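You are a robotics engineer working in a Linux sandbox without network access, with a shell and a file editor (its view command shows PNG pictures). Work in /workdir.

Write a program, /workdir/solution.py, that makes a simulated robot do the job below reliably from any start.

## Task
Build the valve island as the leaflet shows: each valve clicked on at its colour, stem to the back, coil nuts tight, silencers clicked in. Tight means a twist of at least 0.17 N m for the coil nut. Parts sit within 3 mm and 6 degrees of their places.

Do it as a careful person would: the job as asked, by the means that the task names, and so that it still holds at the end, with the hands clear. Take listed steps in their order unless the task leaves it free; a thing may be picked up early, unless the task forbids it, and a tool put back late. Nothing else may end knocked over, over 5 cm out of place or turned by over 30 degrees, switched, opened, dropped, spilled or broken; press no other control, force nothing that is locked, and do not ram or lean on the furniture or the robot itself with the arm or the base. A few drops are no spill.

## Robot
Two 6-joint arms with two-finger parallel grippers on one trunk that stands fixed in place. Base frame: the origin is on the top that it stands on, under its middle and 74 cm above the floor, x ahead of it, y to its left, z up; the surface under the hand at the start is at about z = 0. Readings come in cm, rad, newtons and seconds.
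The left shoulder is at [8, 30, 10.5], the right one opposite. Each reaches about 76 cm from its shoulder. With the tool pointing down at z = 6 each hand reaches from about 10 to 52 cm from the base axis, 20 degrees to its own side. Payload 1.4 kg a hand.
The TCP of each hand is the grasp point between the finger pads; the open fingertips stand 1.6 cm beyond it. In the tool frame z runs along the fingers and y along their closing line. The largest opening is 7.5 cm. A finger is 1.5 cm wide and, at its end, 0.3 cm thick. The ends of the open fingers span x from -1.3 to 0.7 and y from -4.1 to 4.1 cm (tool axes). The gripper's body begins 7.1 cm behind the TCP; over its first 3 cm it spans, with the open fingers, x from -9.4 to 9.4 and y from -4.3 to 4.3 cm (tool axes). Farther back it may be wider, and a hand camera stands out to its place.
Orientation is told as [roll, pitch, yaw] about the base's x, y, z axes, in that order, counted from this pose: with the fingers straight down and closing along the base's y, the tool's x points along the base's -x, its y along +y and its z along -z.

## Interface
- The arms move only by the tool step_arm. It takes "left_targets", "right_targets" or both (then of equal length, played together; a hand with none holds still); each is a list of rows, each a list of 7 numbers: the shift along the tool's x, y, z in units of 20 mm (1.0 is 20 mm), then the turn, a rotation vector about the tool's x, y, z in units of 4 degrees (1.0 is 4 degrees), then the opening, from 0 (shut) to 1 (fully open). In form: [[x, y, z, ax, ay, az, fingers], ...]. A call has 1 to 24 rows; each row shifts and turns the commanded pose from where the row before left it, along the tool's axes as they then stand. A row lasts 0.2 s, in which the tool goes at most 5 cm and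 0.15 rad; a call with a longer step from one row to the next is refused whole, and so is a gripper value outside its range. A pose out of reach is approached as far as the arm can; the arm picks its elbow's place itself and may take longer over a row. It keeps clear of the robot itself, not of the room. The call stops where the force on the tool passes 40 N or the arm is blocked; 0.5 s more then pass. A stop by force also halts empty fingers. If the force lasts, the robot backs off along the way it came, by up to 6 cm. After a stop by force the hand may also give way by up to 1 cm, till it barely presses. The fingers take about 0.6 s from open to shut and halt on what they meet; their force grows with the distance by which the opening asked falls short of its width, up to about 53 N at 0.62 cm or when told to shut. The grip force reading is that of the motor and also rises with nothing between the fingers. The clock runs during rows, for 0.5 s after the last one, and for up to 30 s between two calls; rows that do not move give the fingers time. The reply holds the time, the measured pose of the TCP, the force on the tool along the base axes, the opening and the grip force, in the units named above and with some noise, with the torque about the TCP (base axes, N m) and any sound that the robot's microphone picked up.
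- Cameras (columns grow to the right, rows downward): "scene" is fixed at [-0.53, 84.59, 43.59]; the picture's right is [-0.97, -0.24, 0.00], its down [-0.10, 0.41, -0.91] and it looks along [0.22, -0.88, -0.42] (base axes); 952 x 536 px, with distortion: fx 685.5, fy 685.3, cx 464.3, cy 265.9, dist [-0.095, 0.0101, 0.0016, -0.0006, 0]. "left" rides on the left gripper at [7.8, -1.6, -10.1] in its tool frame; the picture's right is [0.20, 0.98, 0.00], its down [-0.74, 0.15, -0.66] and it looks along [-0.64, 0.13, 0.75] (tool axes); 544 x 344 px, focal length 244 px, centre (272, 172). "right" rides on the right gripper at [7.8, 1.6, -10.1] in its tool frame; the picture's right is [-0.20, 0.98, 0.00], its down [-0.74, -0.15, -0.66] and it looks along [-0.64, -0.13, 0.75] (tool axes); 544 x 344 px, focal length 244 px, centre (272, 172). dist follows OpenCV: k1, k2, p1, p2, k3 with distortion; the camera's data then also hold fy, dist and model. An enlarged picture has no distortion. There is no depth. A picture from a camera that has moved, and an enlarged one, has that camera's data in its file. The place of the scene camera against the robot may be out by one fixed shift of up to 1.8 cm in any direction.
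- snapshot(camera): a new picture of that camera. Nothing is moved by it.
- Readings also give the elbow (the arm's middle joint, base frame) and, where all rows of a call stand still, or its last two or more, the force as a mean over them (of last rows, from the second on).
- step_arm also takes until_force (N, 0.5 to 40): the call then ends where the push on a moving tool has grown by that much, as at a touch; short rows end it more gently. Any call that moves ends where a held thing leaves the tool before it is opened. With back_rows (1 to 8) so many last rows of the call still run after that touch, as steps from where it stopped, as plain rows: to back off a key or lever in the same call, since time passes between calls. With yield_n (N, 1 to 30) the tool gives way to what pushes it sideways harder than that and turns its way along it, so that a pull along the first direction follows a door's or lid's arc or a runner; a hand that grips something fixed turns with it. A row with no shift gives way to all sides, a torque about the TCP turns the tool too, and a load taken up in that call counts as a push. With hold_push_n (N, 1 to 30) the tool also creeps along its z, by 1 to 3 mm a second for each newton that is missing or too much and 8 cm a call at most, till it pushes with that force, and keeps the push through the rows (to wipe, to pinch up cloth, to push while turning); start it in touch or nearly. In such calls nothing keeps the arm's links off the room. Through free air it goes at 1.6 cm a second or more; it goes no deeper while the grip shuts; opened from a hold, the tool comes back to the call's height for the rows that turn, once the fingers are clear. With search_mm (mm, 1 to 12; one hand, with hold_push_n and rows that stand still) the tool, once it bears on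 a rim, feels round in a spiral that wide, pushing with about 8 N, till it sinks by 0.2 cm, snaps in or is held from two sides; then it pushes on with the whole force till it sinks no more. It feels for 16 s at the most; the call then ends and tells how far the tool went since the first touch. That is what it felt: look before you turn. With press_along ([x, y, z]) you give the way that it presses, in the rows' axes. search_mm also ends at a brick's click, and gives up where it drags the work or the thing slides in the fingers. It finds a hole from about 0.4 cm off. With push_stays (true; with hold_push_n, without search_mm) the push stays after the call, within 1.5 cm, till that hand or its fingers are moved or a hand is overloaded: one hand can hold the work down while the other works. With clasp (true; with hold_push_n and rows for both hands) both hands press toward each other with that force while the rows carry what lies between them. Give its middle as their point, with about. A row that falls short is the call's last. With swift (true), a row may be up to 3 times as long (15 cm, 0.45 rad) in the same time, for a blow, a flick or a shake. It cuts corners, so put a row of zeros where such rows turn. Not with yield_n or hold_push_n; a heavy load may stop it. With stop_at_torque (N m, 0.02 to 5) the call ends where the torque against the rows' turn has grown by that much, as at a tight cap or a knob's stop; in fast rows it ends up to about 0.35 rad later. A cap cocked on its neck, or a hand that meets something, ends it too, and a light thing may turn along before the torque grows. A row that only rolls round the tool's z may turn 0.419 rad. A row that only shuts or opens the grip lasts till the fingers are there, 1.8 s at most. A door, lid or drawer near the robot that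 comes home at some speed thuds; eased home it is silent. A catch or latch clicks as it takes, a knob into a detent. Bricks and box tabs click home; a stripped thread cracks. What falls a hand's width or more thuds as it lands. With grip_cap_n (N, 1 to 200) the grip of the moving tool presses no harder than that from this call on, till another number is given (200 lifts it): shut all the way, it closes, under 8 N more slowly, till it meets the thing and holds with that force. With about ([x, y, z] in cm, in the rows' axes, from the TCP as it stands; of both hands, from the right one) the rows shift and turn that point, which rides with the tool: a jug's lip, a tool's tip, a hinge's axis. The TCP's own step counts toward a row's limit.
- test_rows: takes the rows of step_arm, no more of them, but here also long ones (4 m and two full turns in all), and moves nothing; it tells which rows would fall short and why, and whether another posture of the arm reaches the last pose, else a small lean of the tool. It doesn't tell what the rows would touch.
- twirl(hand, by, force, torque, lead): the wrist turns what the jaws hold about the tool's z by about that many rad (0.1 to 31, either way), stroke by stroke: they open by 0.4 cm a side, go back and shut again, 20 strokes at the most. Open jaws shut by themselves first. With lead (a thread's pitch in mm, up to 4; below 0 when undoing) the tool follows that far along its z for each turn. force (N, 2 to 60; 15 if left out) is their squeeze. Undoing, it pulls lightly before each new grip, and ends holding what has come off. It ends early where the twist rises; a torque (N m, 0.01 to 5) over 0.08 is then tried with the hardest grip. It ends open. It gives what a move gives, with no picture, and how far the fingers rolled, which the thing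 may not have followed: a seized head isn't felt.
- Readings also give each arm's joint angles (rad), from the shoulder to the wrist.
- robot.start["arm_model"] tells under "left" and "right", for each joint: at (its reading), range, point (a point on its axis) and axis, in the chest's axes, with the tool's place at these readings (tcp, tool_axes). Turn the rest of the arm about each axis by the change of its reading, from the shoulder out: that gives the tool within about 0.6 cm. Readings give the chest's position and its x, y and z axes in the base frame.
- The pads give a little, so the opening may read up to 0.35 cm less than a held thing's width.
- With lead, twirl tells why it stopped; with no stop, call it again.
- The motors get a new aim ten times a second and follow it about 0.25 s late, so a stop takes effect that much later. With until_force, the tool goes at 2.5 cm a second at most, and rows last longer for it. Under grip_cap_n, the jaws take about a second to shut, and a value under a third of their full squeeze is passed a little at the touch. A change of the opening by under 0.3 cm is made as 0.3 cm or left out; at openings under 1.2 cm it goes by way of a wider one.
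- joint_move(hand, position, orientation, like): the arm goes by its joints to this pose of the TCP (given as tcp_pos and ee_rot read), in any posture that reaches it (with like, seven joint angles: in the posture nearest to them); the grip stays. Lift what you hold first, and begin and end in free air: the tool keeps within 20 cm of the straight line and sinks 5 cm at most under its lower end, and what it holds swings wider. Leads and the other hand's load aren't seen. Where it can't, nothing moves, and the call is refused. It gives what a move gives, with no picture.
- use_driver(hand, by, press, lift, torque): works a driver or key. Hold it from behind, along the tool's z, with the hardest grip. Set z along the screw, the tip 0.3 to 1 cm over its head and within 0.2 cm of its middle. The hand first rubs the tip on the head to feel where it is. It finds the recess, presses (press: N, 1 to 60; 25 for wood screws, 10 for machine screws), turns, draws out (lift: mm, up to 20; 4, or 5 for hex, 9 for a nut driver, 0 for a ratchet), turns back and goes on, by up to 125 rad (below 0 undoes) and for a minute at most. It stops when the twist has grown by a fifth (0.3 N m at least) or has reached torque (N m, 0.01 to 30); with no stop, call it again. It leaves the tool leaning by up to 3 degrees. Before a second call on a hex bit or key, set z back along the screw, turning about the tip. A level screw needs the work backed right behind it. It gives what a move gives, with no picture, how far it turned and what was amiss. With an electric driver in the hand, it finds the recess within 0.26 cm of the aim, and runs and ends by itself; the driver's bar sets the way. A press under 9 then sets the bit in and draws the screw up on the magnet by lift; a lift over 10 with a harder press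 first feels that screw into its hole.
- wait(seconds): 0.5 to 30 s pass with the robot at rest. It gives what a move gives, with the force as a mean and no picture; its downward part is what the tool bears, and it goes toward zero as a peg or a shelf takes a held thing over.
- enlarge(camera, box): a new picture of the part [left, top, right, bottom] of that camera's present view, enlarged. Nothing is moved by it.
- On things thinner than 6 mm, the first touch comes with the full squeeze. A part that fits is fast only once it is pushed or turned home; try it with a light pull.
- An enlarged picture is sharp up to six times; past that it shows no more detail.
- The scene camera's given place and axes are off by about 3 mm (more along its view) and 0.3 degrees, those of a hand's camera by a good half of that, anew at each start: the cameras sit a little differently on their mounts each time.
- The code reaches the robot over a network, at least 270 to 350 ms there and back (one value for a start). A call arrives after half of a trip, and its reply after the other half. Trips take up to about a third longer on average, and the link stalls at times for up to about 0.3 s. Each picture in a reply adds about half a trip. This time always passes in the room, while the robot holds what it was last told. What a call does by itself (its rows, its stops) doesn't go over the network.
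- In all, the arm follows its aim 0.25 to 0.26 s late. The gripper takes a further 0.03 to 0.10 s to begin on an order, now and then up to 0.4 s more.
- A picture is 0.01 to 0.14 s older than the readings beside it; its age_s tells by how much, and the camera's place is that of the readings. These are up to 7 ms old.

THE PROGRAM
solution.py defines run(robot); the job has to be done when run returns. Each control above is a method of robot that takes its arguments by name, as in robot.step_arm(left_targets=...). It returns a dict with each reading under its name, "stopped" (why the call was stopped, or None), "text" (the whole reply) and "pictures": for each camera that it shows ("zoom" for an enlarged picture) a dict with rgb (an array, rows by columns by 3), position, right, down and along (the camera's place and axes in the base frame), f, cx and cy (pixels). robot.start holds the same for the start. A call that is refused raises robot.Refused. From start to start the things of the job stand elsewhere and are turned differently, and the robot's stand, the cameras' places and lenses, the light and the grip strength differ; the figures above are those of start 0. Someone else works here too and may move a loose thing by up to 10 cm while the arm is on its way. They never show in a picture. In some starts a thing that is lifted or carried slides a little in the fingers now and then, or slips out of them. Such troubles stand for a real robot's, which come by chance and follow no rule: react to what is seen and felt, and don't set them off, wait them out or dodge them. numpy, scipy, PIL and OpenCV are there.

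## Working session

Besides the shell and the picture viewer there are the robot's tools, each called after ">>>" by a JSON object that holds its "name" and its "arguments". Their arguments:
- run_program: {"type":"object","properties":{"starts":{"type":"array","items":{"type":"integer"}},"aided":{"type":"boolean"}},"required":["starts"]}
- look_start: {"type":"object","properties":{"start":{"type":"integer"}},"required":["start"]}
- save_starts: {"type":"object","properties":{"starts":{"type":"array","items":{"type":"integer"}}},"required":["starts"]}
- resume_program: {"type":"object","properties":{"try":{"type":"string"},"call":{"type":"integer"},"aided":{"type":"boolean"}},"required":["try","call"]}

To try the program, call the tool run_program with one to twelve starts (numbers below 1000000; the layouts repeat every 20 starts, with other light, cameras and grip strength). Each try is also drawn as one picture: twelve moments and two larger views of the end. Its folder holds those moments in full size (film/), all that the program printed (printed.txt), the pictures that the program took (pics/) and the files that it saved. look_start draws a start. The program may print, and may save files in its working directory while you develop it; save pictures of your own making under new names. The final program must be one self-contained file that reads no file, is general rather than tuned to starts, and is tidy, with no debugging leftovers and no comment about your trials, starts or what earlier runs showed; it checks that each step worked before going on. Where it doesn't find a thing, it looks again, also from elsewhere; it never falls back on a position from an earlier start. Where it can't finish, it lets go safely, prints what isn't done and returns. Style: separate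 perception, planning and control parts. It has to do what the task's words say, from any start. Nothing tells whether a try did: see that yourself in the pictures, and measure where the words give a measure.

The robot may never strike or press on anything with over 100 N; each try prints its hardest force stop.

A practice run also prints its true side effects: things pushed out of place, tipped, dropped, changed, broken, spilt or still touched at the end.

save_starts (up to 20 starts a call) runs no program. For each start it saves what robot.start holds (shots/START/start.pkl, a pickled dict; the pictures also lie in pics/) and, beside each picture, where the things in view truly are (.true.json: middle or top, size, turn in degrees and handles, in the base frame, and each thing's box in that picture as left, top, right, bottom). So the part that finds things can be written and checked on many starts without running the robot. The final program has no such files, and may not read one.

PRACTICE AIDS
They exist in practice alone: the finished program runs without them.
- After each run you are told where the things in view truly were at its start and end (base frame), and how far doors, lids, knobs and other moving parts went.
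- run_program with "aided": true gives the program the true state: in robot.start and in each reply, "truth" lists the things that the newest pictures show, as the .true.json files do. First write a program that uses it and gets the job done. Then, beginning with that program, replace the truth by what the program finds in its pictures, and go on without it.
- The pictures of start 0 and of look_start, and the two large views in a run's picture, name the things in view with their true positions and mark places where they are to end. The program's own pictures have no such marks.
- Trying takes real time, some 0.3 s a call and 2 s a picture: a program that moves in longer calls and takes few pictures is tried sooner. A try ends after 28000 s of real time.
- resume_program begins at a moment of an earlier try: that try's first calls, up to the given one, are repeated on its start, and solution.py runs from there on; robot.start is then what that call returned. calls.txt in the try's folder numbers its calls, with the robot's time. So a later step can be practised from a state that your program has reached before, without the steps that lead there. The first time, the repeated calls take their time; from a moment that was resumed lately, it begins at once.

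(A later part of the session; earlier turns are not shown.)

View /workdir/v/a.png

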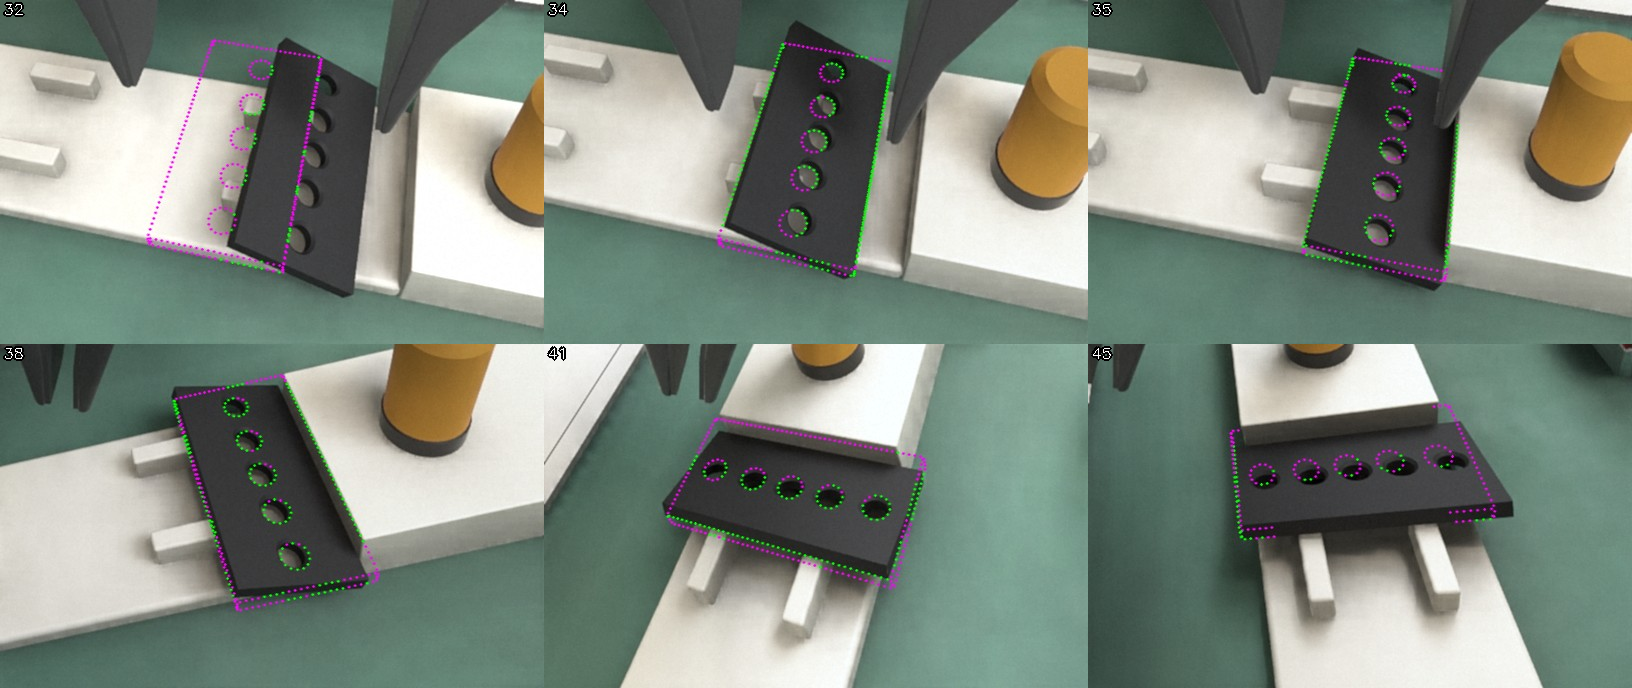

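```bash
cd /workdir; wc -l src/*; cat dev/build.sh; cat src/a_geometry.py src/b_models.py
```

```text
   296 src/a_geometry.py
   143 src/b_models.py
   242 src/c_vision.py
   203 src/d_detect.py
   283 src/e_scene.py
   179 src/f_kinematics.py
   425 src/g_planning.py
   188 src/h_control.py
   257 src/i_skills.py
   329 src/j_fitting.py
   113 src/k_job.py
  2658 total
#!/bin/bash
# build.sh: final program.  build.sh extra...: development program with logging and extras
cd /workdir
if [ $# -eq 0 ]; then cat src/[a-z]_*.py | grep -v '#dev$' > solution.py; else cat src/[a-z]_*.py "$@" > solution.py; fi
python -m py_compile solution.py
"""Builds the valve island: gaskets, valves, coils, coil nuts and silencers, in the leaflet's order.

The file has these parts: geometry, models of the things, perception, the arms' kinematics,
planning, control and the job itself. Lengths are in cm, angles in rad; a pose is a 4 x 4 matrix.
"""
import collections
import contextlib
import functools
import itertools
import math
import re

import cv2
import numpy as np
from scipy import ndimage
from scipy.spatial import ConvexHull

# ======================================================================================
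# Geometry
# ======================================================================================

X, Y, Z = np.eye(3)
CROSS = np.vstack([np.eye(3), -np.eye(3)])
DEG = math.pi / 180
SHINY = {"metal": ("mirror", "deck"), "black plastic": ("black", "sheen")}


def unit(v):
    return v / (np.linalg.norm(v) + 1e-12)


def wrap(angle):
    return (angle + math.pi) % (2 * math.pi) - math.pi


def rotation(vector):
    return cv2.Rodrigues(np.array(vector, float))[0]


def rotvec(R):
    axis = np.array([R[2, 1] - R[1, 2], R[0, 2] - R[2, 0], R[1, 0] - R[0, 1]]) / 2
    sine, cosine = np.linalg.norm(axis), (R[0, 0] + R[1, 1] + R[2, 2] - 1) / 2
    if cosine < -0.999:
        return cv2.Rodrigues(np.ascontiguousarray(R))[0].ravel()
    return axis * (math.atan2(sine, cosine) / sine if sine > 1e-9 else 1.0)


def aligning(a, b):
    """The least rotation that takes direction a to direction b."""
    axis = np.cross(a, b)
    return rotation(unit(axis) * math.atan2(np.linalg.norm(axis), a @ b))


def angle_between(a, b):
    return math.atan2(np.linalg.norm(np.cross(a, b)), a @ b)


def frame(p=(0, 0, 0), R=None):
    T = np.eye(4)
    T[:3, 3] = p
    if R is not None:
        T[:3, :3] = R
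    return T


def turned(vector):
    return frame(R=rotation(vector))


def shifted(T, shift):
    return frame(T[:3, 3] + shift, T[:3, :3])


def inverse(T):
    return frame(-T[:3, :3].T @ T[:3, 3], T[:3, :3].T)


def moved(T, points):
    return np.asarray(points) @ T[:3, :3].T + T[:3, 3]


def from_step(step):
    """A pose from three shifts and a rotation vector."""
    return frame(step[:3], rotation(step[3:]))


def to_step(T):
    return np.r_[T[:3, 3], rotvec(T[:3, :3])]


def between(A, B, share):
    turn = rotvec(A[:3, :3].T @ B[:3, :3])
    return frame(A[:3, 3] + share * (B[:3, 3] - A[:3, 3]), A[:3, :3] @ rotation(share * turn))


def separation(A, B):
    """Distance and angle between two poses."""
    step = to_step(inverse(A) @ B)
    return np.linalg.norm(step[:3]), np.linalg.norm(step[3:])


def skew(v):
    return np.array([[0, -v[2], v[1]], [v[2], 0, -v[0]], [-v[1], v[0], 0]])


def adjoint(T):
    """Carries a small step from the frame T to its parent frame."""
    R = T[:3, :3]
    return np.block([[R, skew(T[:3, 3]) @ R], [np.zeros((3, 3)), R]])


def spread(shift, turn):
    """A covariance of small steps from its standard deviations."""
    return np.diag(np.r_[np.broadcast_to(shift, 3), np.broadcast_to(turn, 3)] ** 2.0)


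class Solid:
    """A convex solid: what lies behind all its planes and, with a radius, within it of its axis."""

    def __init__(self, material, planes, corners, lines=(), axis=None, rims=(), weight=1.0):
        self.material, self.weight = material, weight
        self.planes = np.array(planes, float)
        self.corners = np.array(corners, float)
        self.lines, self.axis, self.rims = lines, axis, rims
        self.middle = (self.corners.min(0) + self.corners.max(0)) / 2
        self.reach = np.linalg.norm(self.corners - self.middle, axis=1).max()
        self.side_material = material

    def placed(self, T):
        """The same solid at a pose."""
        normals = self.planes[:, :3] @ T[:3, :3].T
        axis = self.axis and (moved(T, self.axis[0]), T[:3, :3] @ self.axis[1], self.axis[2])
        solid = Solid(self.material, np.c_[normals, self.planes[:, 3] + normals @ T[:3, 3]], moved(T, self.corners),
                      [moved(T, line) for line in self.lines], axis, self.rims, self.weight)
        solid.side_material = self.side_material
        return solid

    def hit(self, origin, rays):
        """Depth and face at which the rays enter; the depth is infinite for a miss."""
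        slope = rays @ self.planes[:, :3].T
        slope[np.abs(slope) < 1e-9] = 1e-9
        depth = (self.planes[:, 3] - self.planes[:, :3] @ origin) / slope
        enter = np.where(slope < 0, depth, -np.inf)
        near, face = enter.max(1), enter.argmax(1)
        far = np.where(slope > 0, depth, np.inf).min(1)
        if self.axis is not None:
            foot, along, radius = self.axis
            offset = origin - foot
            offset = offset - (offset @ along) * along
            across = rays - np.outer(rays @ along, along)
            a, b = (across ** 2).sum(1) + 1e-12, across @ offset
            root = b * b - a * (offset @ offset - radius ** 2)
            half = np.sqrt(np.maximum(root, 0))
            side = np.where(root > 0, (-b - half) / a, np.inf)
            face = np.where(side > near, len(self.planes), face)
            near, far = np.maximum(near, side), np.minimum(far, (-b + half) / a)
        return np.where((near < far) & (near > 0), near, np.inf), face

    def face(self, number, R):
        """What a face looks like when the solid is turned by R: shiny ones mirror the mat, or from above the light."""
        if number == len(self.planes):
            return self.side_material
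        if self.material in SHINY:
            return SHINY[self.material][int(R[2] @ self.planes[number, :3] > 0.5)]
        return self.material

    def distance(self, points):
        """Distance of points from the solid, below zero inside it."""
        beyond = points @ self.planes[:, :3].T - self.planes[:, 3]
        if self.axis is not None:
            foot, along, radius = self.axis
            offset = points - foot
            beyond = np.c_[beyond, np.linalg.norm(offset - np.outer(offset @ along, along), axis=1) - radius]
        if beyond.shape[1] not in (3, 6):
            return beyond.max(1)
        return np.linalg.norm(np.maximum(beyond, 0), axis=1) + np.minimum(beyond.max(1), 0)

    def outline(self, eye, spacing):
        """Points on the edges that an eye may see, with their tangents."""
        points, tangents, lines = [np.zeros((0, 3))], [np.zeros((0, 3))], list(self.lines)
        if self.axis is not None:
            foot, along, radius = self.axis
            toward = eye - foot - ((eye - foot) @ along) * along
            u = unit(toward)
            v = np.cross(along, u)
            count = max(12, int(2 * math.pi * radius / spacing))
            angle = (np.arange(count)[:, None] + 0.5) * 2 * math.pi / count
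            for height in self.rims:
                points.append(foot + height * along + radius * (np.cos(angle) * u + np.sin(angle) * v))
                tangents.append(np.cos(angle) * v - np.sin(angle) * u)
            length = self.planes[0, 3] + self.planes[1, 3]
            cosine = radius / (np.linalg.norm(toward) + 1e-9)
            if length > 0.2 and cosine < 1:
                for sign in (1, -1):
                    side = foot + radius * (cosine * u + sign * math.sqrt(1 - cosine ** 2) * v)
                    lines.append((side, side + length * along))
        for a, b in lines:
            count = max(1, int(np.linalg.norm(b - a) / spacing))
            points.append(a + (np.arange(count)[:, None] + 0.5) / count * (b - a))
            tangents.append(np.tile(unit(b - a), (count, 1)))
        return np.vstack(points), np.vstack(tangents)

    def skin(self, spacing):
        """Points spread over the solid's surface."""
        hull = ConvexHull(self.corners, qhull_options="QJ")
        points = []
        for a, b, c in self.corners[hull.simplices]:
            n = int(max(np.linalg.norm(b - a), np.linalg.norm(c - a), np.linalg.norm(c - b)) / spacing * 2) + 1
            points += [a + (b - a) * i / n + (c - a) * j / n for i in range(n + 1) for j in range(n + 1 - i)]
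        points = np.vstack([self.corners[::1 if self.axis is None else 2], points])
        return points[np.sort(np.unique(np.round(points / spacing), axis=0, return_index=True)[1])]


def box(material, x, y, z, bevel=0.0, weight=1.0):
    """A box from its extents; a bevel draws its edges in."""
    low, high = np.array([x, y, z], float).T
    planes = [np.r_[s * a, s * (high if s > 0 else low) @ a] for a in (Z, X, Y) for s in (1, -1)]
    corners = np.array(list(itertools.product(x, y, z)), float)
    inner = corners - 0.4 * bevel * np.sign(corners - (low + high) / 2)
    lines = [(inner[i], inner[j]) for i, j in itertools.combinations(range(8), 2)
             if (i ^ j) in (1, 2, 4) and np.linalg.norm(inner[i] - inner[j]) > 0.05]
    flat = int(np.argmin(high - low))
    if (high - low)[flat] < 0.05:
        lines = [(a, b) for a, b in lines if a[flat] > (low + high)[flat] / 2]
    return Solid(material, planes, corners, lines, weight=weight)


def cylinder(material, foot, radius, length, along=Z, rims=(0, 1), weight=1.0, side=None):
    foot, along = np.array(foot, float), np.array(along, float)
    u = unit(np.cross(along, (0.3, 0.5, 0.8)))
    ring = [radius * (math.cos(a) * u + math.sin(a) * np.cross(along, u)) for a in np.arange(16) * math.pi / 8]
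    planes = [np.r_[along, along @ foot + length], np.r_[-along, -along @ foot]]
    corners = np.vstack([foot + ring, foot + length * along + ring])
    solid = Solid(material, planes, corners, axis=(foot, along, radius),
                  rims=[length * r for r in rims], weight=weight)
    solid.side_material = side or material
    return solid


def disc(material, middle, radius, along=Z, weight=1.0):
    """A round mark or the mouth of a hole on a face."""
    return cylinder(material, middle, radius, 0.004, along, rims=(1,), weight=weight)


def polytope(material, corners, lines=()):
    corners = np.array(corners, float)
    planes = np.unique(np.round(ConvexHull(corners).equations, 5), axis=0) * (1, 1, 1, -1)
    return Solid(material, planes, corners, [(corners[i], corners[j]) for i, j in lines])


class Shape:
    """A rigid thing made of solids; marks show in pictures but take up no room."""

    def __init__(self, solids, marks=()):
        self.solids, self.marks = list(solids), list(marks)
        self.visible = self.solids + self.marks
        self.corners = np.vstack([s.corners for s in self.solids])
        self.low, self.high = self.corners.min(0), self.corners.max(0)
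        self.middle = (self.low + self.high) / 2
        self.reach = np.linalg.norm(self.corners - self.middle, axis=1).max()

    def skin(self):
        return np.vstack([self.corners[::2]] + [s.skin(1.0) for s in self.solids])

    def distance(self, points):
        return np.min([s.distance(points) for s in self.solids], axis=0)

    def joined(self, other, T):
        """This shape with another fixed to it at a pose."""
        return Shape(self.solids + [s.placed(T) for s in other.solids], self.marks + [s.placed(T) for s in other.marks])


def cast(bodies, origin, rays):
    """What unit rays meet first among (shape, pose) bodies: depth, body, solid and face numbers."""
    depth = np.full(len(rays), np.inf)
    what = np.full((len(rays), 3), -1)
    for b, (shape, pose) in enumerate(bodies):
        start, local = moved(inverse(pose), origin), rays @ pose[:3, :3]
        for s, solid in enumerate(shape.visible):
            offset = solid.middle - start
            close = np.flatnonzero(offset @ offset - (local @ offset) ** 2 < solid.reach ** 2)
            if len(close):
                found, face = solid.hit(start, local[close])
                nearer = found < depth[close]
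                index = close[nearer]
                depth[index], what[index, 0], what[index, 1], what[index, 2] = found[nearer], b, s, face[nearer]
    return depth, what


def materials(bodies, what):
    """The material of each face that cast has met."""
    _, first, index = np.unique((what + 1) @ (65536, 256, 1), return_index=True, return_inverse=True)
    names = ["none" if body < 0 else bodies[body][0].visible[solid].face(face, bodies[body][1][:3, :3])
             for body, solid, face in what[first]]
    return np.array(names, str)[index]


# ======================================================================================
# Models of the things. Each has its origin at the middle of its foot, z up and x to the back.
# ======================================================================================

COLOURS = ("red", "yellow", "blue")
STATIONS = (5.8, 0.0, -5.8)
PORTS = (10.85, -10.85)
DECK = 2.6
PIN_PITCH, PIN_HEIGHT = 2.1, 1.2
GASKET_HEIGHT = 0.4
VALVE_HEIGHT, STEM_X, STEM_TOP = 3.0, 1.0, 6.7
VALVE_TOP = DECK + GASKET_HEIGHT + VALVE_HEIGHT
COIL_HEIGHT, NUT_HEIGHT = 2.8, 1.3
SPIGOT, SILENCER_HEIGHT = 1.4, 5.0
POSTS, POST_TOP = (6.0, 0.0, -6.0), 1.4
SOCKETS, SOCKET_FLOOR = (-12.0, -17.0), 0.4
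LEAFLET_SLOPE = 1.9
FINGER_TIP, FULL_OPENING = 1.6, 7.5


def manifold_shape(colours):
    solids = [box("metal", (-3.6, 3.6), (-12.4, 12.4), (0, DECK)),
              box("metal", (-1.6, 1.6), (-14.4, 14.4), (0, 0.4), weight=0),
              cylinder("any", (-3.6, PORTS[0], 1.5), 0.8, 2.0, -X, weight=0)]
    solids += [cylinder("steel", (0, y, 0.4), 0.6, 0.6, weight=0) for y in (13.5, -13.5)]
    marks = [disc("any", (0, y, DECK), 0.65) for y in PORTS]
    for y, colour in zip(STATIONS, colours):
        solids += [cylinder("steel", (x, y, DECK), 0.25, PIN_HEIGHT, weight=0) for x in (-PIN_PITCH, PIN_PITCH)]
        marks += [disc("any", (x, y, DECK), 0.3) for x in (-1, 0, 1)]
        marks += [box(colour, (-3.61, -3.0), (y - 1.5, y + 1.5), (1.1, DECK + 0.01))]
    return Shape(solids, marks)


def valve_shape(colour):
    solids = [box(colour, (-2.8, 2.8), (-1.6, 1.6), (1.0, VALVE_HEIGHT), bevel=0.05),
              box("metal", (-2.8, 2.8), (-1.6, 1.6), (0, 1.0), bevel=0.05),
              cylinder("steel", (STEM_X, 0, VALVE_HEIGHT), 0.45, 2.7, rims=()),
              cylinder("steel", (STEM_X, 0, STEM_TOP - 1), 0.4, 1, rims=(0.97,))]
    for y in (0.8, -0.8):
        solids += [cylinder("any", (-2.0, y, VALVE_HEIGHT), 0.48, 0.35, weight=0),
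                   cylinder("any", (-2.0, y, VALVE_HEIGHT + 0.35), 0.42, 0.43, side="black", rims=(1,))]
    return Shape(solids)


def finger_shape(sign):
    """A finger in the tool's frame, with its pad at y = 0."""
    tip = [(x, sign * y, z) for x, y, z in (
        (0.6, 0, 1.6), (0.6, 0.25, 1.6), (-0.7, 0, 1.6), (-0.7, 0.25, 1.6),
        (0.65, 0, -0.7), (0.65, 0.75, -0.7), (-2.7, 0, -0.7), (-2.7, 0.75, -0.7))]
    blade = tip[4:] + [(x, sign * y, z) for x, y, z in (
        (0.7, 0.3, -6.0), (0.7, 2.3, -6.0), (-5.6, 0.3, -4.0), (-5.6, 1.7, -4.0), (-6, 0.3, -6.0), (-6, 2.3, -6.0))]
    root = [(x, sign * y, z) for y in (0.3, 2.3) for x, z in (
        (0.7, -6.0), (0.7, -7.2), (-5.6, -4.0), (-9.4, -5.6), (-9.4, -7.2))]
    return Shape([polytope("finger", corners) for corners in (tip, blade, root)])


TABLE = Shape([box("mat", (-30, 90), (-120, 120), (-5, 0), weight=0)])
TRUNK = Shape([cylinder("any", (0, 0, 0), 5.2, 7), cylinder("any", (0, 0, 0), 3.7, 60, unit(Z - 0.25 * X))])
ARM_BASE = Shape([box("any", (-3.5, 3.5), (-10.3, 10.3), (0, 8.3))])
RACK = Shape([box("white", (-2.4, 2.4), (-9.5, 9.5), (0, 0.6)), box("white", (-2.4, 2.4), (-19.5, -9.5), (0, 1.8))]
             + [box("white", (-1.8, 1.8), (y - 0.8, y + 0.8), (0.6, POST_TOP), weight=0) for y in POSTS],
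             [disc("any", (0, y, 1.8), 0.6) for y in SOCKETS])
FINGERS = {sign: finger_shape(sign) for sign in (1, -1)}
PALM = Shape([box("finger", (-9.4, 0.8), (-4.3, 4.3), (-9.4, -6.4)),
              box("finger", (-9.3, -7.0), (-2.0, 2.0), (-11.4, -9.4)),
              cylinder("finger", (-4.4, 0, -21), 3.0, 11.6)])


def hand_bodies(tool, width):
    return [(PALM, tool)] + [(FINGERS[s], tool @ frame(Y * s * width / 2)) for s in (1, -1)]


def spins(count):
    return np.array([turned(Z * 2 * math.pi * k / count) for k in range(count)])


# Where a part belongs on the manifold: x and z, how far above that it first meets its guides, from how far above
# it is let go, the most that the tool may lean, and the push in N that takes it home.
Seat = collections.namedtuple("Seat", "x z entry drop tilt push")


class Kind:
    """A sort of part.

    ways: the turns after which it can rest, each with the yaw after which it looks the same again
    usual: how many of these ways occur unless it has fallen
    alike: the turns about its own z that change nothing
    pinches: where it can be gripped: point, closing axis, width, how far the fingertips may pass the point,
        and how far they may be off to a side
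    stored: its height above the table where the rack holds it
    """

    def __init__(self, name, colour, shape, ways, usual, alike, pinches, seat, stored=None):
        self.name, self.colour, self.shape, self.usual, self.stored = name, colour, shape, usual, stored
        self.alike, self.pinches, self.seat = spins(alike), pinches, seat
        self.round = alike > 4
        self.body = shape.solids[0].middle
        self.rests = [(self._resting(turn), period) for turn, period in ways]

    def seated(self, y, above=0.0):
        """Its pose on the manifold at a station or port."""
        return frame((self.seat.x, y, self.seat.z + above))

    def _resting(self, turn):
        R = rotation(turn)
        return frame(np.r_[-(R @ self.body)[:2], -(self.shape.corners @ R.T)[:, 2].min()], R)


FULL, HALF, QUARTER, UPRIGHT = 2 * math.pi, math.pi, math.pi / 2, np.zeros(3)
GASKET = Kind("gasket", "black",
              Shape([box("black", (-2.8, 2.8), (-1.5, 1.5), (0, GASKET_HEIGHT))],
                    [disc("any", (x, 0, GASKET_HEIGHT), 0.3, weight=0.3) for x in (-PIN_PITCH, -1, 0, 1, PIN_PITCH)]),
              [(UPRIGHT, HALF)], 1, 2, [((0, 0, 0.2), Y, 3.0, (0.1, 0.4), 0)],
              Seat(0, DECK, PIN_HEIGHT, 0.55, 0.45, 0), stored=POST_TOP)
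VALVES = {colour: Kind(colour + " valve", colour, valve_shape(colour),
                       [(UPRIGHT, FULL), (X * QUARTER, FULL), (-X * QUARTER, FULL), (Y * QUARTER, FULL), (-Y * QUARTER, FULL)],
                       3, 1, [((0, 0, 1.6), Y, 3.2, (0.6, 1.1), 0), ((0, 0, 1.5), X, 5.6, (0.2, 0.6, 1.1), 0.7)],
                       Seat(0, DECK + GASKET_HEIGHT, PIN_HEIGHT - GASKET_HEIGHT, 0, 0.3, 33))
          for colour in COLOURS}
COIL = Kind("coil", "black",
            Shape([box("black plastic", (-1.4, 1.4), (-1.4, 1.4), (0, COIL_HEIGHT))],
                  [disc("hole", (0, 0, COIL_HEIGHT), 0.56, weight=0.4), disc("hole", (0, 0, 0), 0.56, -Z, weight=0.4),
                   box("any", (-1.41, 1.41), (-1.1, 1.1), (0.95, 1.85), weight=0),
                   box("any", (-1.1, 1.1), (-1.41, 1.41), (0.95, 1.85), weight=0)]),
            [(UPRIGHT, QUARTER), (X * QUARTER, HALF)], 1, 1,
            [((0, 0, 1.4), axis, 2.8, (0.3, 0.9), 0.6) for axis in (X, Y)],
            Seat(STEM_X, VALVE_TOP, STEM_TOP - VALVE_HEIGHT, 0, 0.3, 0))
NUT = Kind("coil nut", "brass",
           Shape([cylinder("polished brass", (0, 0, 0.1), 1.22, NUT_HEIGHT - 0.2, side="knurl", rims=(0,)),
                  cylinder("polished brass", (0, 0, 0), 1.125, NUT_HEIGHT, rims=(1,))],
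                 [disc("any", (0, 0, NUT_HEIGHT), 0.48)]),
           [(UPRIGHT, 0), (X * QUARTER, HALF)], 1, 24, [((0, 0, 0.65), Y, 2.4, (0.1, 0.35), 0)],
           Seat(STEM_X, VALVE_TOP + COIL_HEIGHT, STEM_TOP - VALVE_HEIGHT - COIL_HEIGHT, 0, 0.15, 0))
SILENCER = Kind("silencer", "orange",
                Shape([cylinder("sinter", (0, 0, SPIGOT + 0.57), 0.9, SILENCER_HEIGHT - SPIGOT - 0.77),
                       cylinder("sinter", (0, 0, SILENCER_HEIGHT - 0.2), 0.7, 0.199, rims=(1,), weight=0.5),
                       cylinder("black", (0, 0, SPIGOT), 0.95, 0.57, rims=(0,)), cylinder("black", (0, 0, 0), 0.5, SPIGOT)]),
                [(UPRIGHT, 0), (Y * QUARTER, FULL), (Y * HALF, 0)], 2, 36,
                [((0, 0, 3.5), Y, 1.8, (0.5, 1.1), 0), ((0, 0, 2.5), Z, 5.0, (0.2, 0.6), 0.4)],
                Seat(0, DECK - SPIGOT, SPIGOT, 0, 0.95, 33), stored=SOCKET_FLOOR)
NEEDED = {GASKET: 3, **{kind: 1 for kind in VALVES.values()}, COIL: 3, NUT: 3, SILENCER: 2}
```

```bash
cd /workdir; cat src/c_vision.py src/d_detect.py
```

```text
# ======================================================================================
# Perception: pictures, colours, and fitting a model to a picture
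# ======================================================================================

MAT_TINT = np.exp([-0.30, 0.0, -0.12])


def ramp(value, zero, one):
    return np.clip((value - zero) / (one - zero), 0, 1)


class Colours:
    """How well colours, scaled so that the mat has brightness 1, agree with each material."""

    HUES = {"red": (1, 12), "orange": (37, 5), "brass": (50, 13), "yellow": (47, 8),
            "blue": (214, 16), "mat": (153, 18)}

    def __init__(self, rgb):
        hsv = cv2.cvtColor(np.ascontiguousarray(rgb, np.float32), cv2.COLOR_RGB2HSV)
        self.hue, self.value = hsv[..., 0], hsv[..., 2]
        self.chroma = hsv[..., 1] * self.value / (self.value + 0.06)

    def like(self, material):
        if material in self.HUES:
            hue, width = self.HUES[material]
            off = np.abs((self.hue - hue + 180) % 360 - 180)
            vivid = ramp(self.chroma, 0.08, 0.18) if material == "mat" else ramp(self.chroma, 0.1, 0.4)
            return ramp(off, 2 * width, width) * vivid
        if material == "polished brass":
            return np.maximum(self.like("brass"), self.like("glare"))
        if material == "sinter":
            return np.maximum(self.like("orange"), self.like("brass") * ramp(self.value, 1.1, 0.8))
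        if material == "glare":
            return ramp(self.value, 1.3, 1.6) * ramp(self.chroma, 0.4, 0.3)
        if material == "hole":
            return ramp(self.value, 1.2, 0.7)
        if material in ("black", "finger"):
            return ramp(self.value, 1.1, 0.55) * ramp(self.chroma * self.value, 0.2, 0.09)
        if material == "sheen":
            return np.maximum(self.like("black"), ramp(self.value, 1.9, 1.4) * ramp(self.chroma, 0.22, 0.15))
        if material == "knurl":
            return np.maximum(ramp(np.abs(self.hue - 65), 50, 30), ramp(self.value, 0.5, 0.25))
        if material == "steel":
            return 1 - 0.6 * self.like("mat")
        if material in ("deck", "white"):
            return ramp(self.value, 0.45, 0.8) * ramp(self.chroma, 0.22, 0.12)
        return np.ones_like(self.value)


class View:
    """A picture with its lens; the camera's pose is kept apart from it."""

    def __init__(self, picture, balance=None):
        self.f, self.centre = picture["f"], np.array([picture["cx"], picture["cy"]])
        rgb = picture["rgb"].astype(np.float32)
        overexposed = (rgb[..., 0] > 248) & (rgb[..., 2] < 0.7 * rgb[..., 1])
        rgb[overexposed, 0] = np.maximum(rgb[overexposed, 0], rgb[overexposed, 1] / 0.87)
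        self.size = np.array(rgb.shape[1::-1])
        self.balance = self._mat_colour(rgb, balance)
        self.rgb = rgb / self.balance

    @staticmethod
    def _mat_colour(rgb, fallback):
        pixels = rgb[::4, ::4].reshape(-1, 3)
        log = np.log(pixels + 1)
        a, b = log[:, 0] - log[:, 1], log[:, 1] - log[:, 2]
        mat = pixels[(a < -0.18) & (a > -0.5) & (b > -0.03) & (b < 0.25) & (pixels[:, 1] > 40)]
        if len(mat) < 0.04 * len(pixels):
            return np.full(3, 115, np.float32) if fallback is None else fallback
        tint = np.median(mat / mat[:, 1:2], axis=0) / MAT_TINT
        return (tint * np.percentile(mat[:, 1], 65)).astype(np.float32)

    def project(self, points):
        return self.centre + self.f * points[..., :2] / np.maximum(points[..., 2:], 1e-3)

    def rays(self, pixels):
        rays = np.c_[(np.atleast_2d(pixels) - self.centre) / self.f, np.ones(len(np.atleast_2d(pixels)))]
        return rays / np.linalg.norm(rays, axis=1, keepdims=True)

    def inside(self, pixels, margin=0):
        return ((pixels > margin) & (pixels < self.size - margin)).all(-1)

    def sample(self, pixels, image=None):
        grid = (pixels - 0.5).astype(np.float32)
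        return cv2.remap(self.rgb if image is None else image, grid[..., 0], grid[..., 1],
                         cv2.INTER_LINEAR, borderMode=cv2.BORDER_REPLICATE)


class Edges:
    """A model's edges in one view, and how well the picture supports them at each sideways offset."""

    SIDE = 2

    def __init__(self, view, camera, shape, pose, scene, search, count):
        self.view, self.camera = view, camera
        self._choose(shape, pose, [(shape, pose)] + list(scene), count)
        if len(self.points):
            self._measure(int(np.clip(search, 3, 40)))

    def _choose(self, shape, pose, bodies, count):
        view, local = self.view, inverse(self.camera) @ pose
        eye = inverse(local)[:3, 3]
        spacing = 5 * np.linalg.norm(eye - shape.middle) / view.f
        parts = [(*s.outline(eye, spacing), s.weight) for s in shape.visible if s.weight]
        points, tangents = np.vstack([p[0] for p in parts]), np.vstack([p[1] for p in parts])
        weights = np.concatenate([np.full(len(p[0]), p[2]) for p in parts])
        seen = moved(local, points)
        pixels = view.project(seen)
        along = view.project(seen + 0.01 * tangents @ local[:3, :3].T) - pixels
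        normals = along[:, ::-1] * (1, -1) / (np.linalg.norm(along, axis=1, keepdims=True) + 1e-9)
        aslant = np.linalg.norm(np.cross(tangents @ local[:3, :3].T, seen), axis=1) / np.linalg.norm(seen, axis=1)
        keep = np.flatnonzero(view.inside(pixels, 4) & (seen[:, 2] > 2))
        if len(keep) > 3 * count:
            keep = keep[np.linspace(0, len(keep) - 1, 3 * count).astype(int)]
        points, weights, seen, pixels, normals = (a[keep] for a in (points, weights, seen, pixels, normals))
        distance, slack = np.linalg.norm(seen, axis=1), 0.7 / np.maximum(aslant[keep], 0.4)
        gap = np.maximum(1.5, 0.06 * view.f / distance)[:, None] * normals
        probes = np.vstack([pixels + k * gap for k in (-1, 1, -2.5, 2.5)])
        depth, what = cast(bodies, self.camera[:3, 3], view.rays(probes) @ self.camera[:3, :3].T)
        depth, what = depth.reshape(4, -1) - distance, what.reshape(4, -1, 3)
        own = what[..., 0] == 0
        hidden = np.where(own, depth < -slack, depth < -0.25)
        touching = own[:2] & (np.abs(depth[:2]) < slack)
        good = touching.any(0) & ~hidden[:2].any(0) & ~(hidden[2:] & ~own[2:]).any(0) & (what[0] != what[1]).any(1)
        good = np.flatnonzero(good)
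        sides = np.c_[materials(bodies, what[0, good]), materials(bodies, what[1, good])]
        faint = np.isin(sides, ("mirror", "mat")).all(1)
        keep, sides = good[~faint], sides[~faint]
        self.points, self.pixels, self.normals, self.sides = points[keep], pixels[keep], normals[keep], sides
        self.weights = weights[keep] * np.where(sides[:, 0] == sides[:, 1], 0.5, 1.0)

    def _measure(self, search):
        self.search, k = search, self.SIDE
        offsets = np.arange(-search - k, search + k + 1)
        line = self.pixels[:, None] + offsets[:, None] * self.normals[:, None]
        along = self.normals[:, None, ::-1] * (1, -1)
        rgb = np.mean([self.view.sample(line + t * along) for t in (-1.5, 0, 1.5)], axis=0)
        step = rgb[:, k + 1:1 - k] - rgb[:, k - 1:-1 - k]
        grey = step.mean(2, keepdims=True)
        change = np.sqrt(grey[..., 0] ** 2 + 2 * ((step - grey) ** 2).sum(2))
        contrast = change / (rgb[:, k:-k].mean(2) + 0.4)
        colours = Colours(rgb)
        first, second = np.ones((2, *rgb.shape[:2]), np.float32)
        for material in np.unique(self.sides):
            like = colours.like(material)
            for side, store in enumerate((first, second)):
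                rows = self.sides[:, side] == material
                store[rows] = like[rows]
        right_way = (0.1 + 0.9 * first[:, :-2 * k]) * (0.1 + 0.9 * second[:, 2 * k:])
        wrong_way = (0.1 + 0.9 * first[:, 2 * k:]) * (0.1 + 0.9 * second[:, :-2 * k])
        agreement = np.sqrt(right_way) * np.minimum(1, right_way / wrong_way)
        before, here, after = change[:, :-2], change[:, 1:-1], change[:, 2:]
        peak = np.pad((here >= before) & (here > after), ((0, 0), (1, 1)))
        fraction = np.pad(0.5 * (after - before) / (2 * here - before - after + 1e-9), ((0, 0), (1, 1)))
        self.offsets = np.arange(-search, search + 1) + np.where(peak, fraction, 0)
        self.scores = peak * agreement * contrast ** 2 / (contrast ** 2 + 0.07 ** 2) * self.view.inside(line[:, k:-k], 2)

    def linearised(self, pose):
        """Each edge point's sideways offset at a pose, and its change with a small step of the pose."""
        local = inverse(self.camera) @ pose
        seen = moved(local, self.points)
        slope = np.c_[self.normals, -(self.normals * seen[:, :2]).sum(1) / seen[:, 2]] * self.view.f / seen[:, 2:]
        slope = slope @ local[:3, :3]
        return ((self.view.project(seen) - self.pixels) * self.normals).sum(1), np.c_[slope, np.cross(self.points, slope)]

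    def support(self, offsets, blur):
        """Summed support of rows of offsets."""
        smooth = cv2.GaussianBlur(self.scores.astype(np.float32), (2 * int(3 * blur) + 1, 1), blur,
                                  borderType=cv2.BORDER_CONSTANT)
        smooth = np.pad(np.minimum(smooth * blur * 2.5, 1), ((0, 0), (1, 1))) * self.weights[:, None]
        index = np.clip(np.rint(offsets).astype(np.int32) + self.search + 1, 0, 2 * self.search + 2)
        return smooth[np.arange(len(smooth)), index].sum(-1)

    def nearest(self, offsets, blur):
        """The best picture edge near each offset: the way to it and its worth."""
        miss = self.offsets - offsets[:, None]
        worth = self.scores * np.exp(-0.5 * (miss / blur) ** 2)
        rows, best = np.arange(len(worth)), worth.argmax(1)
        return miss[rows, best], worth[rows, best]


class Fit:
    """A fitted pose, the covariance of a small step from it, and the share of its edges that were found."""

    def __init__(self, pose, covariance, quality=0.0, count=0, edges=None):
        self.pose, self.covariance, self.quality, self.count, self.edges = pose, covariance, quality, count, edges
        self.share = 0.0


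def best_step(edges, pose, covariance, random):
    """Searches the likely steps from a pose for the one that the picture supports best."""
    offsets, slope = edges.linearised(pose)
    information = np.linalg.inv(covariance)
    reach = np.sqrt(np.mean(np.sum(slope @ covariance * slope, axis=1)))
    steps = random.multivariate_normal(np.zeros(6), covariance, 1200, method="cholesky")
    steps[0] = 0
    blur = max(1.0, reach / 3)
    while True:
        worth = edges.support(offsets + steps @ slope.T, blur) - 0.004 * edges.weights.sum() * np.sum(
            steps @ information * steps, axis=1)
        elite = steps[np.argsort(-worth)[:12]]
        if blur <= 1.0:
            return elite[0]
        local = np.linalg.inv(information + slope.T @ slope / (len(slope) * 0.4 * blur ** 2))
        steps = np.repeat(elite, 40, axis=0) + random.multivariate_normal(np.zeros(6), local, 480, method="cholesky")
        steps[::40] = elite
        blur = max(1.0, blur / 1.5)


def fit_model(view, camera, shape, expected, covariance, scene, start=None, count=300):
    """Fits a shape's pose to a view, given where it is expected and the other bodies in the scene."""
    random = np.random.default_rng(0)
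    information = np.linalg.inv(covariance)
    pose, open_range = expected if start is None else start, covariance
    result = Fit(expected, covariance)
    for attempt in range(3):
        local = inverse(camera) @ pose
        pixel = np.linalg.norm(moved(local, shape.middle)) / view.f
        reach = math.sqrt(open_range.diagonal()[:3].max() + open_range.diagonal()[3:].max() * shape.reach ** 2) / pixel
        edges = Edges(view, camera, shape, pose, scene, 2.2 * reach + 3, count)
        if len(edges.points) < 12:
            return result
        before = pose
        if attempt < 2:
            pose = pose @ from_step(best_step(edges, pose, open_range, random))
        for blur in (2.0, 1.5, 1.2, 1.0, 1.0):
            offsets, slope = edges.linearised(pose)
            miss, worth = edges.nearest(offsets, blur)
            weight = worth * edges.weights / (0.6 ** 2 + (0.015 / pixel) ** 2) / max(1, len(miss) / 40)
            normal = information + slope.T @ (slope * weight[:, None])
            pull = slope.T @ (weight * miss) + information @ to_step(inverse(pose) @ expected)
            pose = pose @ from_step(np.linalg.solve(normal, pull))
        offsets, slope = edges.linearised(pose)
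        worth = edges.nearest(offsets, max(1.2, 0.04 / pixel))[1]
        result = Fit(pose, np.linalg.inv(normal), worth @ edges.weights / edges.weights.sum(), len(worth), edges)
        change = np.abs(offsets - edges.linearised(before)[0]).mean()
        if change < 1.0:
            break
        open_range = np.linalg.inv(information + slope.T @ slope / (len(slope) * (0.3 * change + 1) ** 2))
    return result


# ======================================================================================
# Perception: finding things in one picture
# ======================================================================================

FIELD_LOW, FIELD_HIGH = np.array([-6.0, -62.0]), np.array([66.0, 70.0])
UNTELLING = ("none", "any", "mirror")


class Shot:
    """A picture from a hand's camera, with the arm's posture and opening when it was taken."""

    def __init__(self, picture, hand, width, calibration, balance=None):
        self.hand, self.width, self.calibration = hand, width, calibration
        self.view = View(picture, balance)
        self.q = calibration.chains[hand].backward(read_camera(picture) @ inverse(calibration.mounts[hand]))
        self.colours = Colours(cv2.GaussianBlur(self.view.rgb, (0, 0), max(0.6, self.view.f / 400)))
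        self.sighted = None

    @property
    def camera(self):
        """The camera's true pose: by the manifold where that was sighted, else by the calibration."""
        if self.sighted is None:
            return self.calibration.camera(self.hand, self.q)
        return self.calibration.manifold() @ inverse(self.sighted)

    @property
    def tool(self):
        return self.camera @ inverse(self.calibration.mount(self.hand))

    def hand_bodies(self):
        return hand_bodies(self.tool, self.width)

    def pixels(self, points):
        return self.view.project(moved(inverse(self.camera), points))

    def rays(self, pixels):
        return self.view.rays(pixels) @ self.camera[:3, :3].T

    def on_level(self, pixels, height):
        rays, eye = self.rays(pixels), self.camera[:3, 3]
        return eye + rays * (height - eye[2]) / np.minimum(rays[:, 2:], -1e-3)

    def sees(self, points, bodies=()):
        """Which points lie in the picture, hidden neither by the hand nor by other bodies."""
        offsets = np.atleast_2d(points) - self.camera[:3, 3]
        distance = np.linalg.norm(offsets, axis=1)
        depth = cast(self.hand_bodies() + list(bodies), self.camera[:3, 3], offsets / distance[:, None])[0]
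        return self.view.inside(self.pixels(np.atleast_2d(points)), 2) & (depth > distance - 0.2)

    def covered(self, bodies, margin=1, but=()):
        """A mask of the pixels that bodies cover, but for their faces of some materials."""
        columns, rows = np.meshgrid(*(np.arange(2, n, 4) for n in self.view.size))
        what = cast(bodies, self.camera[:3, 3], self.rays(np.c_[columns.ravel(), rows.ravel()]))[1]
        mask = ~np.isin(materials(bodies, what), ("none", *but)).reshape(rows.shape)
        mask = cv2.dilate(mask.astype(np.uint8), np.ones((2 * margin + 1,) * 2))
        return cv2.resize(mask, tuple(self.view.size.tolist()), interpolation=cv2.INTER_NEAREST) > 0


def round_kernel(size):
    return cv2.getStructuringElement(cv2.MORPH_ELLIPSE, (size, size))


def patches(shot, colour, hidden, height=1.5, narrowest=1.5, largest=45):
    """The middles of the patches of a colour, as places at a height above the table."""
    grid = np.stack(np.meshgrid(*(np.arange(a, b, 0.2) for a, b in zip(FIELD_LOW, FIELD_HIGH)), indexing="ij"), -1)
    pixels = shot.pixels(np.dstack([grid, np.full(grid.shape[:2], height)]))
    like = shot.view.sample(pixels, (shot.colours.like(colour) * ~hidden).astype(np.float32))
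    mask = ((like > 0.4) & shot.view.inside(pixels)).astype(np.uint8)
    if narrowest:
        mask = cv2.morphologyEx(mask, cv2.MORPH_CLOSE, round_kernel(7))
        mask = cv2.morphologyEx(mask, cv2.MORPH_OPEN, round_kernel(int(narrowest / 0.2)))
    _, _, stats, middles = cv2.connectedComponentsWithStats(mask)
    return [np.r_[FIELD_LOW + 0.2 * middle[::-1], height]
            for area, middle in zip(stats[1:, cv2.CC_STAT_AREA] * 0.04, middles[1:]) if 0.4 < area < largest]


def manifold_guesses(shot):
    """Poses and colour orders of the manifold, from pairs of coloured tabs that have the mat before them."""
    hidden, mat = shot.covered(shot.hand_bodies(), 0), shot.colours.like("mat").astype(np.float32)
    tabs = {c: [p for p in patches(shot, c, hidden, DECK - 0.2, 0, 9)
                if shot.view.sample(shot.pixels(p - np.outer((1.5, 2, 3), X))[None], mat).max() > 0.5] for c in COLOURS}
    for order in itertools.permutations(COLOURS):
        for i, j in itertools.combinations(range(3), 2):
            for first, second in itertools.product(tabs[order[i]], tabs[order[j]]):
                row = first - second
                if abs(np.linalg.norm(row) / (STATIONS[i] - STATIONS[j]) - 1) < 0.17 and row[1] > 2 * abs(row[0]):
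                    R = about(2, math.atan2(-row[0], row[1]))
                    yield frame((first + second) * (0.5, 0.5, 0) + R @ (3.4, -(STATIONS[i] + STATIONS[j]) / 2, 0), R), order


class Window:
    """A coarse grid of pixels round a place, on which the colours of a shape at rest are tried."""

    STEP, SLIDE = 0.25, 8

    def __init__(self, shot, place, reach, others):
        self.shot, self.eye = shot, shot.camera[:3, 3]
        local = moved(inverse(shot.camera), place)
        self.spacing = self.STEP * shot.view.f / local[2]
        half = int(reach * np.linalg.norm(local) / local[2] / self.STEP) + 1 + self.SLIDE
        steps = np.arange(-half, half + 1) * self.spacing
        self.middle = shot.pixels(place)
        self.grid = self.middle + np.stack(np.meshgrid(steps, steps), -1)
        rays = shot.rays(self.grid.reshape(-1, 2))
        open_view = cast(others, self.eye, rays)[0] > np.linalg.norm(local) - 0.5
        self.open = open_view.reshape(self.grid.shape[:2]) & shot.view.inside(self.grid)
        self.colours = Colours(shot.view.sample(self.grid, cv2.blur(shot.view.rgb, (max(1, int(self.spacing)),) * 2)))
        self.inner = rays.reshape(*self.grid.shape[:2], 3)[self.SLIDE:-self.SLIDE, self.SLIDE:-self.SLIDE]
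        self.gains = {}

    def best_place(self, shape, pose, pivot):
        """Slides a pose to where its colours fit best. Returns the area that they gain, and the pose."""
        what = cast([(shape, pose)], self.eye, self.inner.reshape(-1, 3))[1]
        faces = materials([(shape, pose)], what).reshape(self.inner.shape[:2])
        score = np.zeros((2 * self.SLIDE + 1,) * 2, np.float32)
        for material in set(np.unique(faces)) - set(UNTELLING):
            if material not in self.gains:
                gain = self.colours.like(material) - (0.7 if material in ("steel", "knurl") else 0.45)
                self.gains[material] = (gain * self.open).astype(np.float32)
            score += cv2.matchTemplate(self.gains[material], (faces == material).astype(np.float32), cv2.TM_CCORR)
        row, column = np.unravel_index(score.argmax(), score.shape)
        point = moved(pose, pivot)
        pixel = self.shot.pixels(point) + (np.array([column, row]) - self.SLIDE) * self.spacing
        return score.max() * self.STEP ** 2, shifted(pose, self.shot.on_level(pixel, point[2])[0] - point)


def resting_guesses(shot, kind, place, ways, others, count=4):
    """Of the ways of resting (number, level) near a place, the few poses whose colours agree best with the picture."""
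    reach = np.linalg.norm(kind.shape.corners - kind.body, axis=1).max()
    window, tried = Window(shot, place, reach, others), []
    for number, level in ways:
        rest, period = kind.rests[number]
        spot = shot.on_level(window.middle, level + moved(rest, kind.body)[2])[0]
        for yaw in np.arange(0, max(period - 0.01, 0.01), 18 * DEG):
            pose = frame((spot[0], spot[1], level), about(2, yaw)) @ rest
            tried.append((*window.best_place(kind.shape, pose, kind.body), (number, level), yaw, period + 1e-6))
    tried.sort(key=lambda t: -t[0])
    chosen = []
    for gain, pose, way, yaw, period in tried:
        apart = [abs((yaw - y + period / 2) % period - period / 2) for _, w, y in chosen if w == way]
        if gain > max(0.5, (0.8 if apart else 0.6) * tried[0][0]) and min(apart, default=HALF) > 25 * DEG:
            chosen.append((pose, way, yaw))
    return [(pose, way[0]) for pose, way, _ in chosen[:count]]


def resting_doubt(pose, shift, yaw, height=0.05, tilt=0.4 * DEG):
    """Covariance of a small step of a thing that may slide and turn on what carries it."""
    turn = adjoint(frame(R=pose[:3, :3].T))
    return turn @ spread((shift, shift, height), (tilt, tilt, yaw)) @ turn.T


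def colour_agreement(shot, shape, pose, others):
    """The share of a shape's picture that has the right colours, and the share of it that is in sight."""
    corners = shot.pixels(moved(pose, shape.corners))
    grid = np.stack(np.meshgrid(*np.linspace(corners.min(0), corners.max(0), 28).T), -1)
    rays, eye = shot.rays(grid.reshape(-1, 2)), shot.camera[:3, 3]
    depth, what = cast([(shape, pose)], eye, rays)
    faces = materials([(shape, pose)], what)
    telling = ~np.isin(faces, UNTELLING)
    in_sight = telling & (depth < cast(others, eye, rays)[0] + 0.05) & shot.view.inside(grid).ravel()
    colours = Colours(shot.view.sample(grid))
    agreeing = sum(colours.like(m).ravel()[in_sight & (faces == m)].sum() for m in np.unique(faces[in_sight]))
    return agreeing / (in_sight.sum() + 1e-9), in_sight.sum() / (telling.sum() + 1e-9)


def fit_part(shot, shape, pose, covariance, others):
    """Fits a part by its edges. The fit's quality also counts its colours, and its share tells how much was in sight."""
    fit = fit_model(shot.view, shot.camera, shape, pose, covariance, others, count=150)
    agreement, fit.share = colour_agreement(shot, shape, fit.pose, others)
    fit.quality = math.sqrt(fit.quality) * agreement
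    return fit


def label_evidence(shot, pose, others):
    """For each side of a coil, counted from its -x face: above zero where the light label shows, below where not."""
    across, up = np.meshgrid(np.linspace(-0.9, 0.9, 13), (-1.05, -0.9, -0.25, 0, 0.25, 0.9, 1.05))
    face = np.stack([np.full(up.shape, -1.41), across, up + COIL_HEIGHT / 2], -1)
    evidence = np.zeros(4)
    for side, spin in enumerate(spins(4)):
        points = moved(pose @ spin, face)
        pixels = shot.pixels(points)
        facing = -(pose @ spin)[:3, 0] @ unit(shot.camera[:3, 3] - points[3, 6])
        if facing > 0.15 and shot.sees(points.reshape(-1, 3), others).mean() > 0.9:
            grey = shot.view.sample(pixels).mean(2)
            ratio = (np.percentile(grey[2:5], 70) + 0.03) / (np.median(grey[[0, 1, 5, 6]]) + 0.03)
            sharpness = ramp(np.linalg.norm(pixels[0, 6] - pixels[-1, 6]), 4, 16) * ramp(facing, 0.15, 0.35)
            evidence[side] = sharpness * np.clip((ratio - 1.4) / 0.3, -1, 2)
    return evidence


def lens_of(picture):
    return {"size": np.array(picture["rgb"].shape[1::-1]), "centre": (picture["cx"], picture["cy"]), "f": picture["f"]}


def zoom_box(lens, points):
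    """The part of a picture, of the picture's own shape, that holds points given in the camera's frame."""
    size = lens["size"]
    pixels = np.clip(lens["centre"] + lens["f"] * points[:, :2] / np.maximum(points[:, 2:], 1), 0, size)
    extent = np.rint(size * np.clip((np.ptp(pixels, axis=0) / size).max(), 0.25, 1))
    corner = np.rint(np.clip((pixels.min(0) + pixels.max(0) - extent) / 2, 0, size - extent))
    return np.r_[corner, corner + extent].astype(int).tolist()
```

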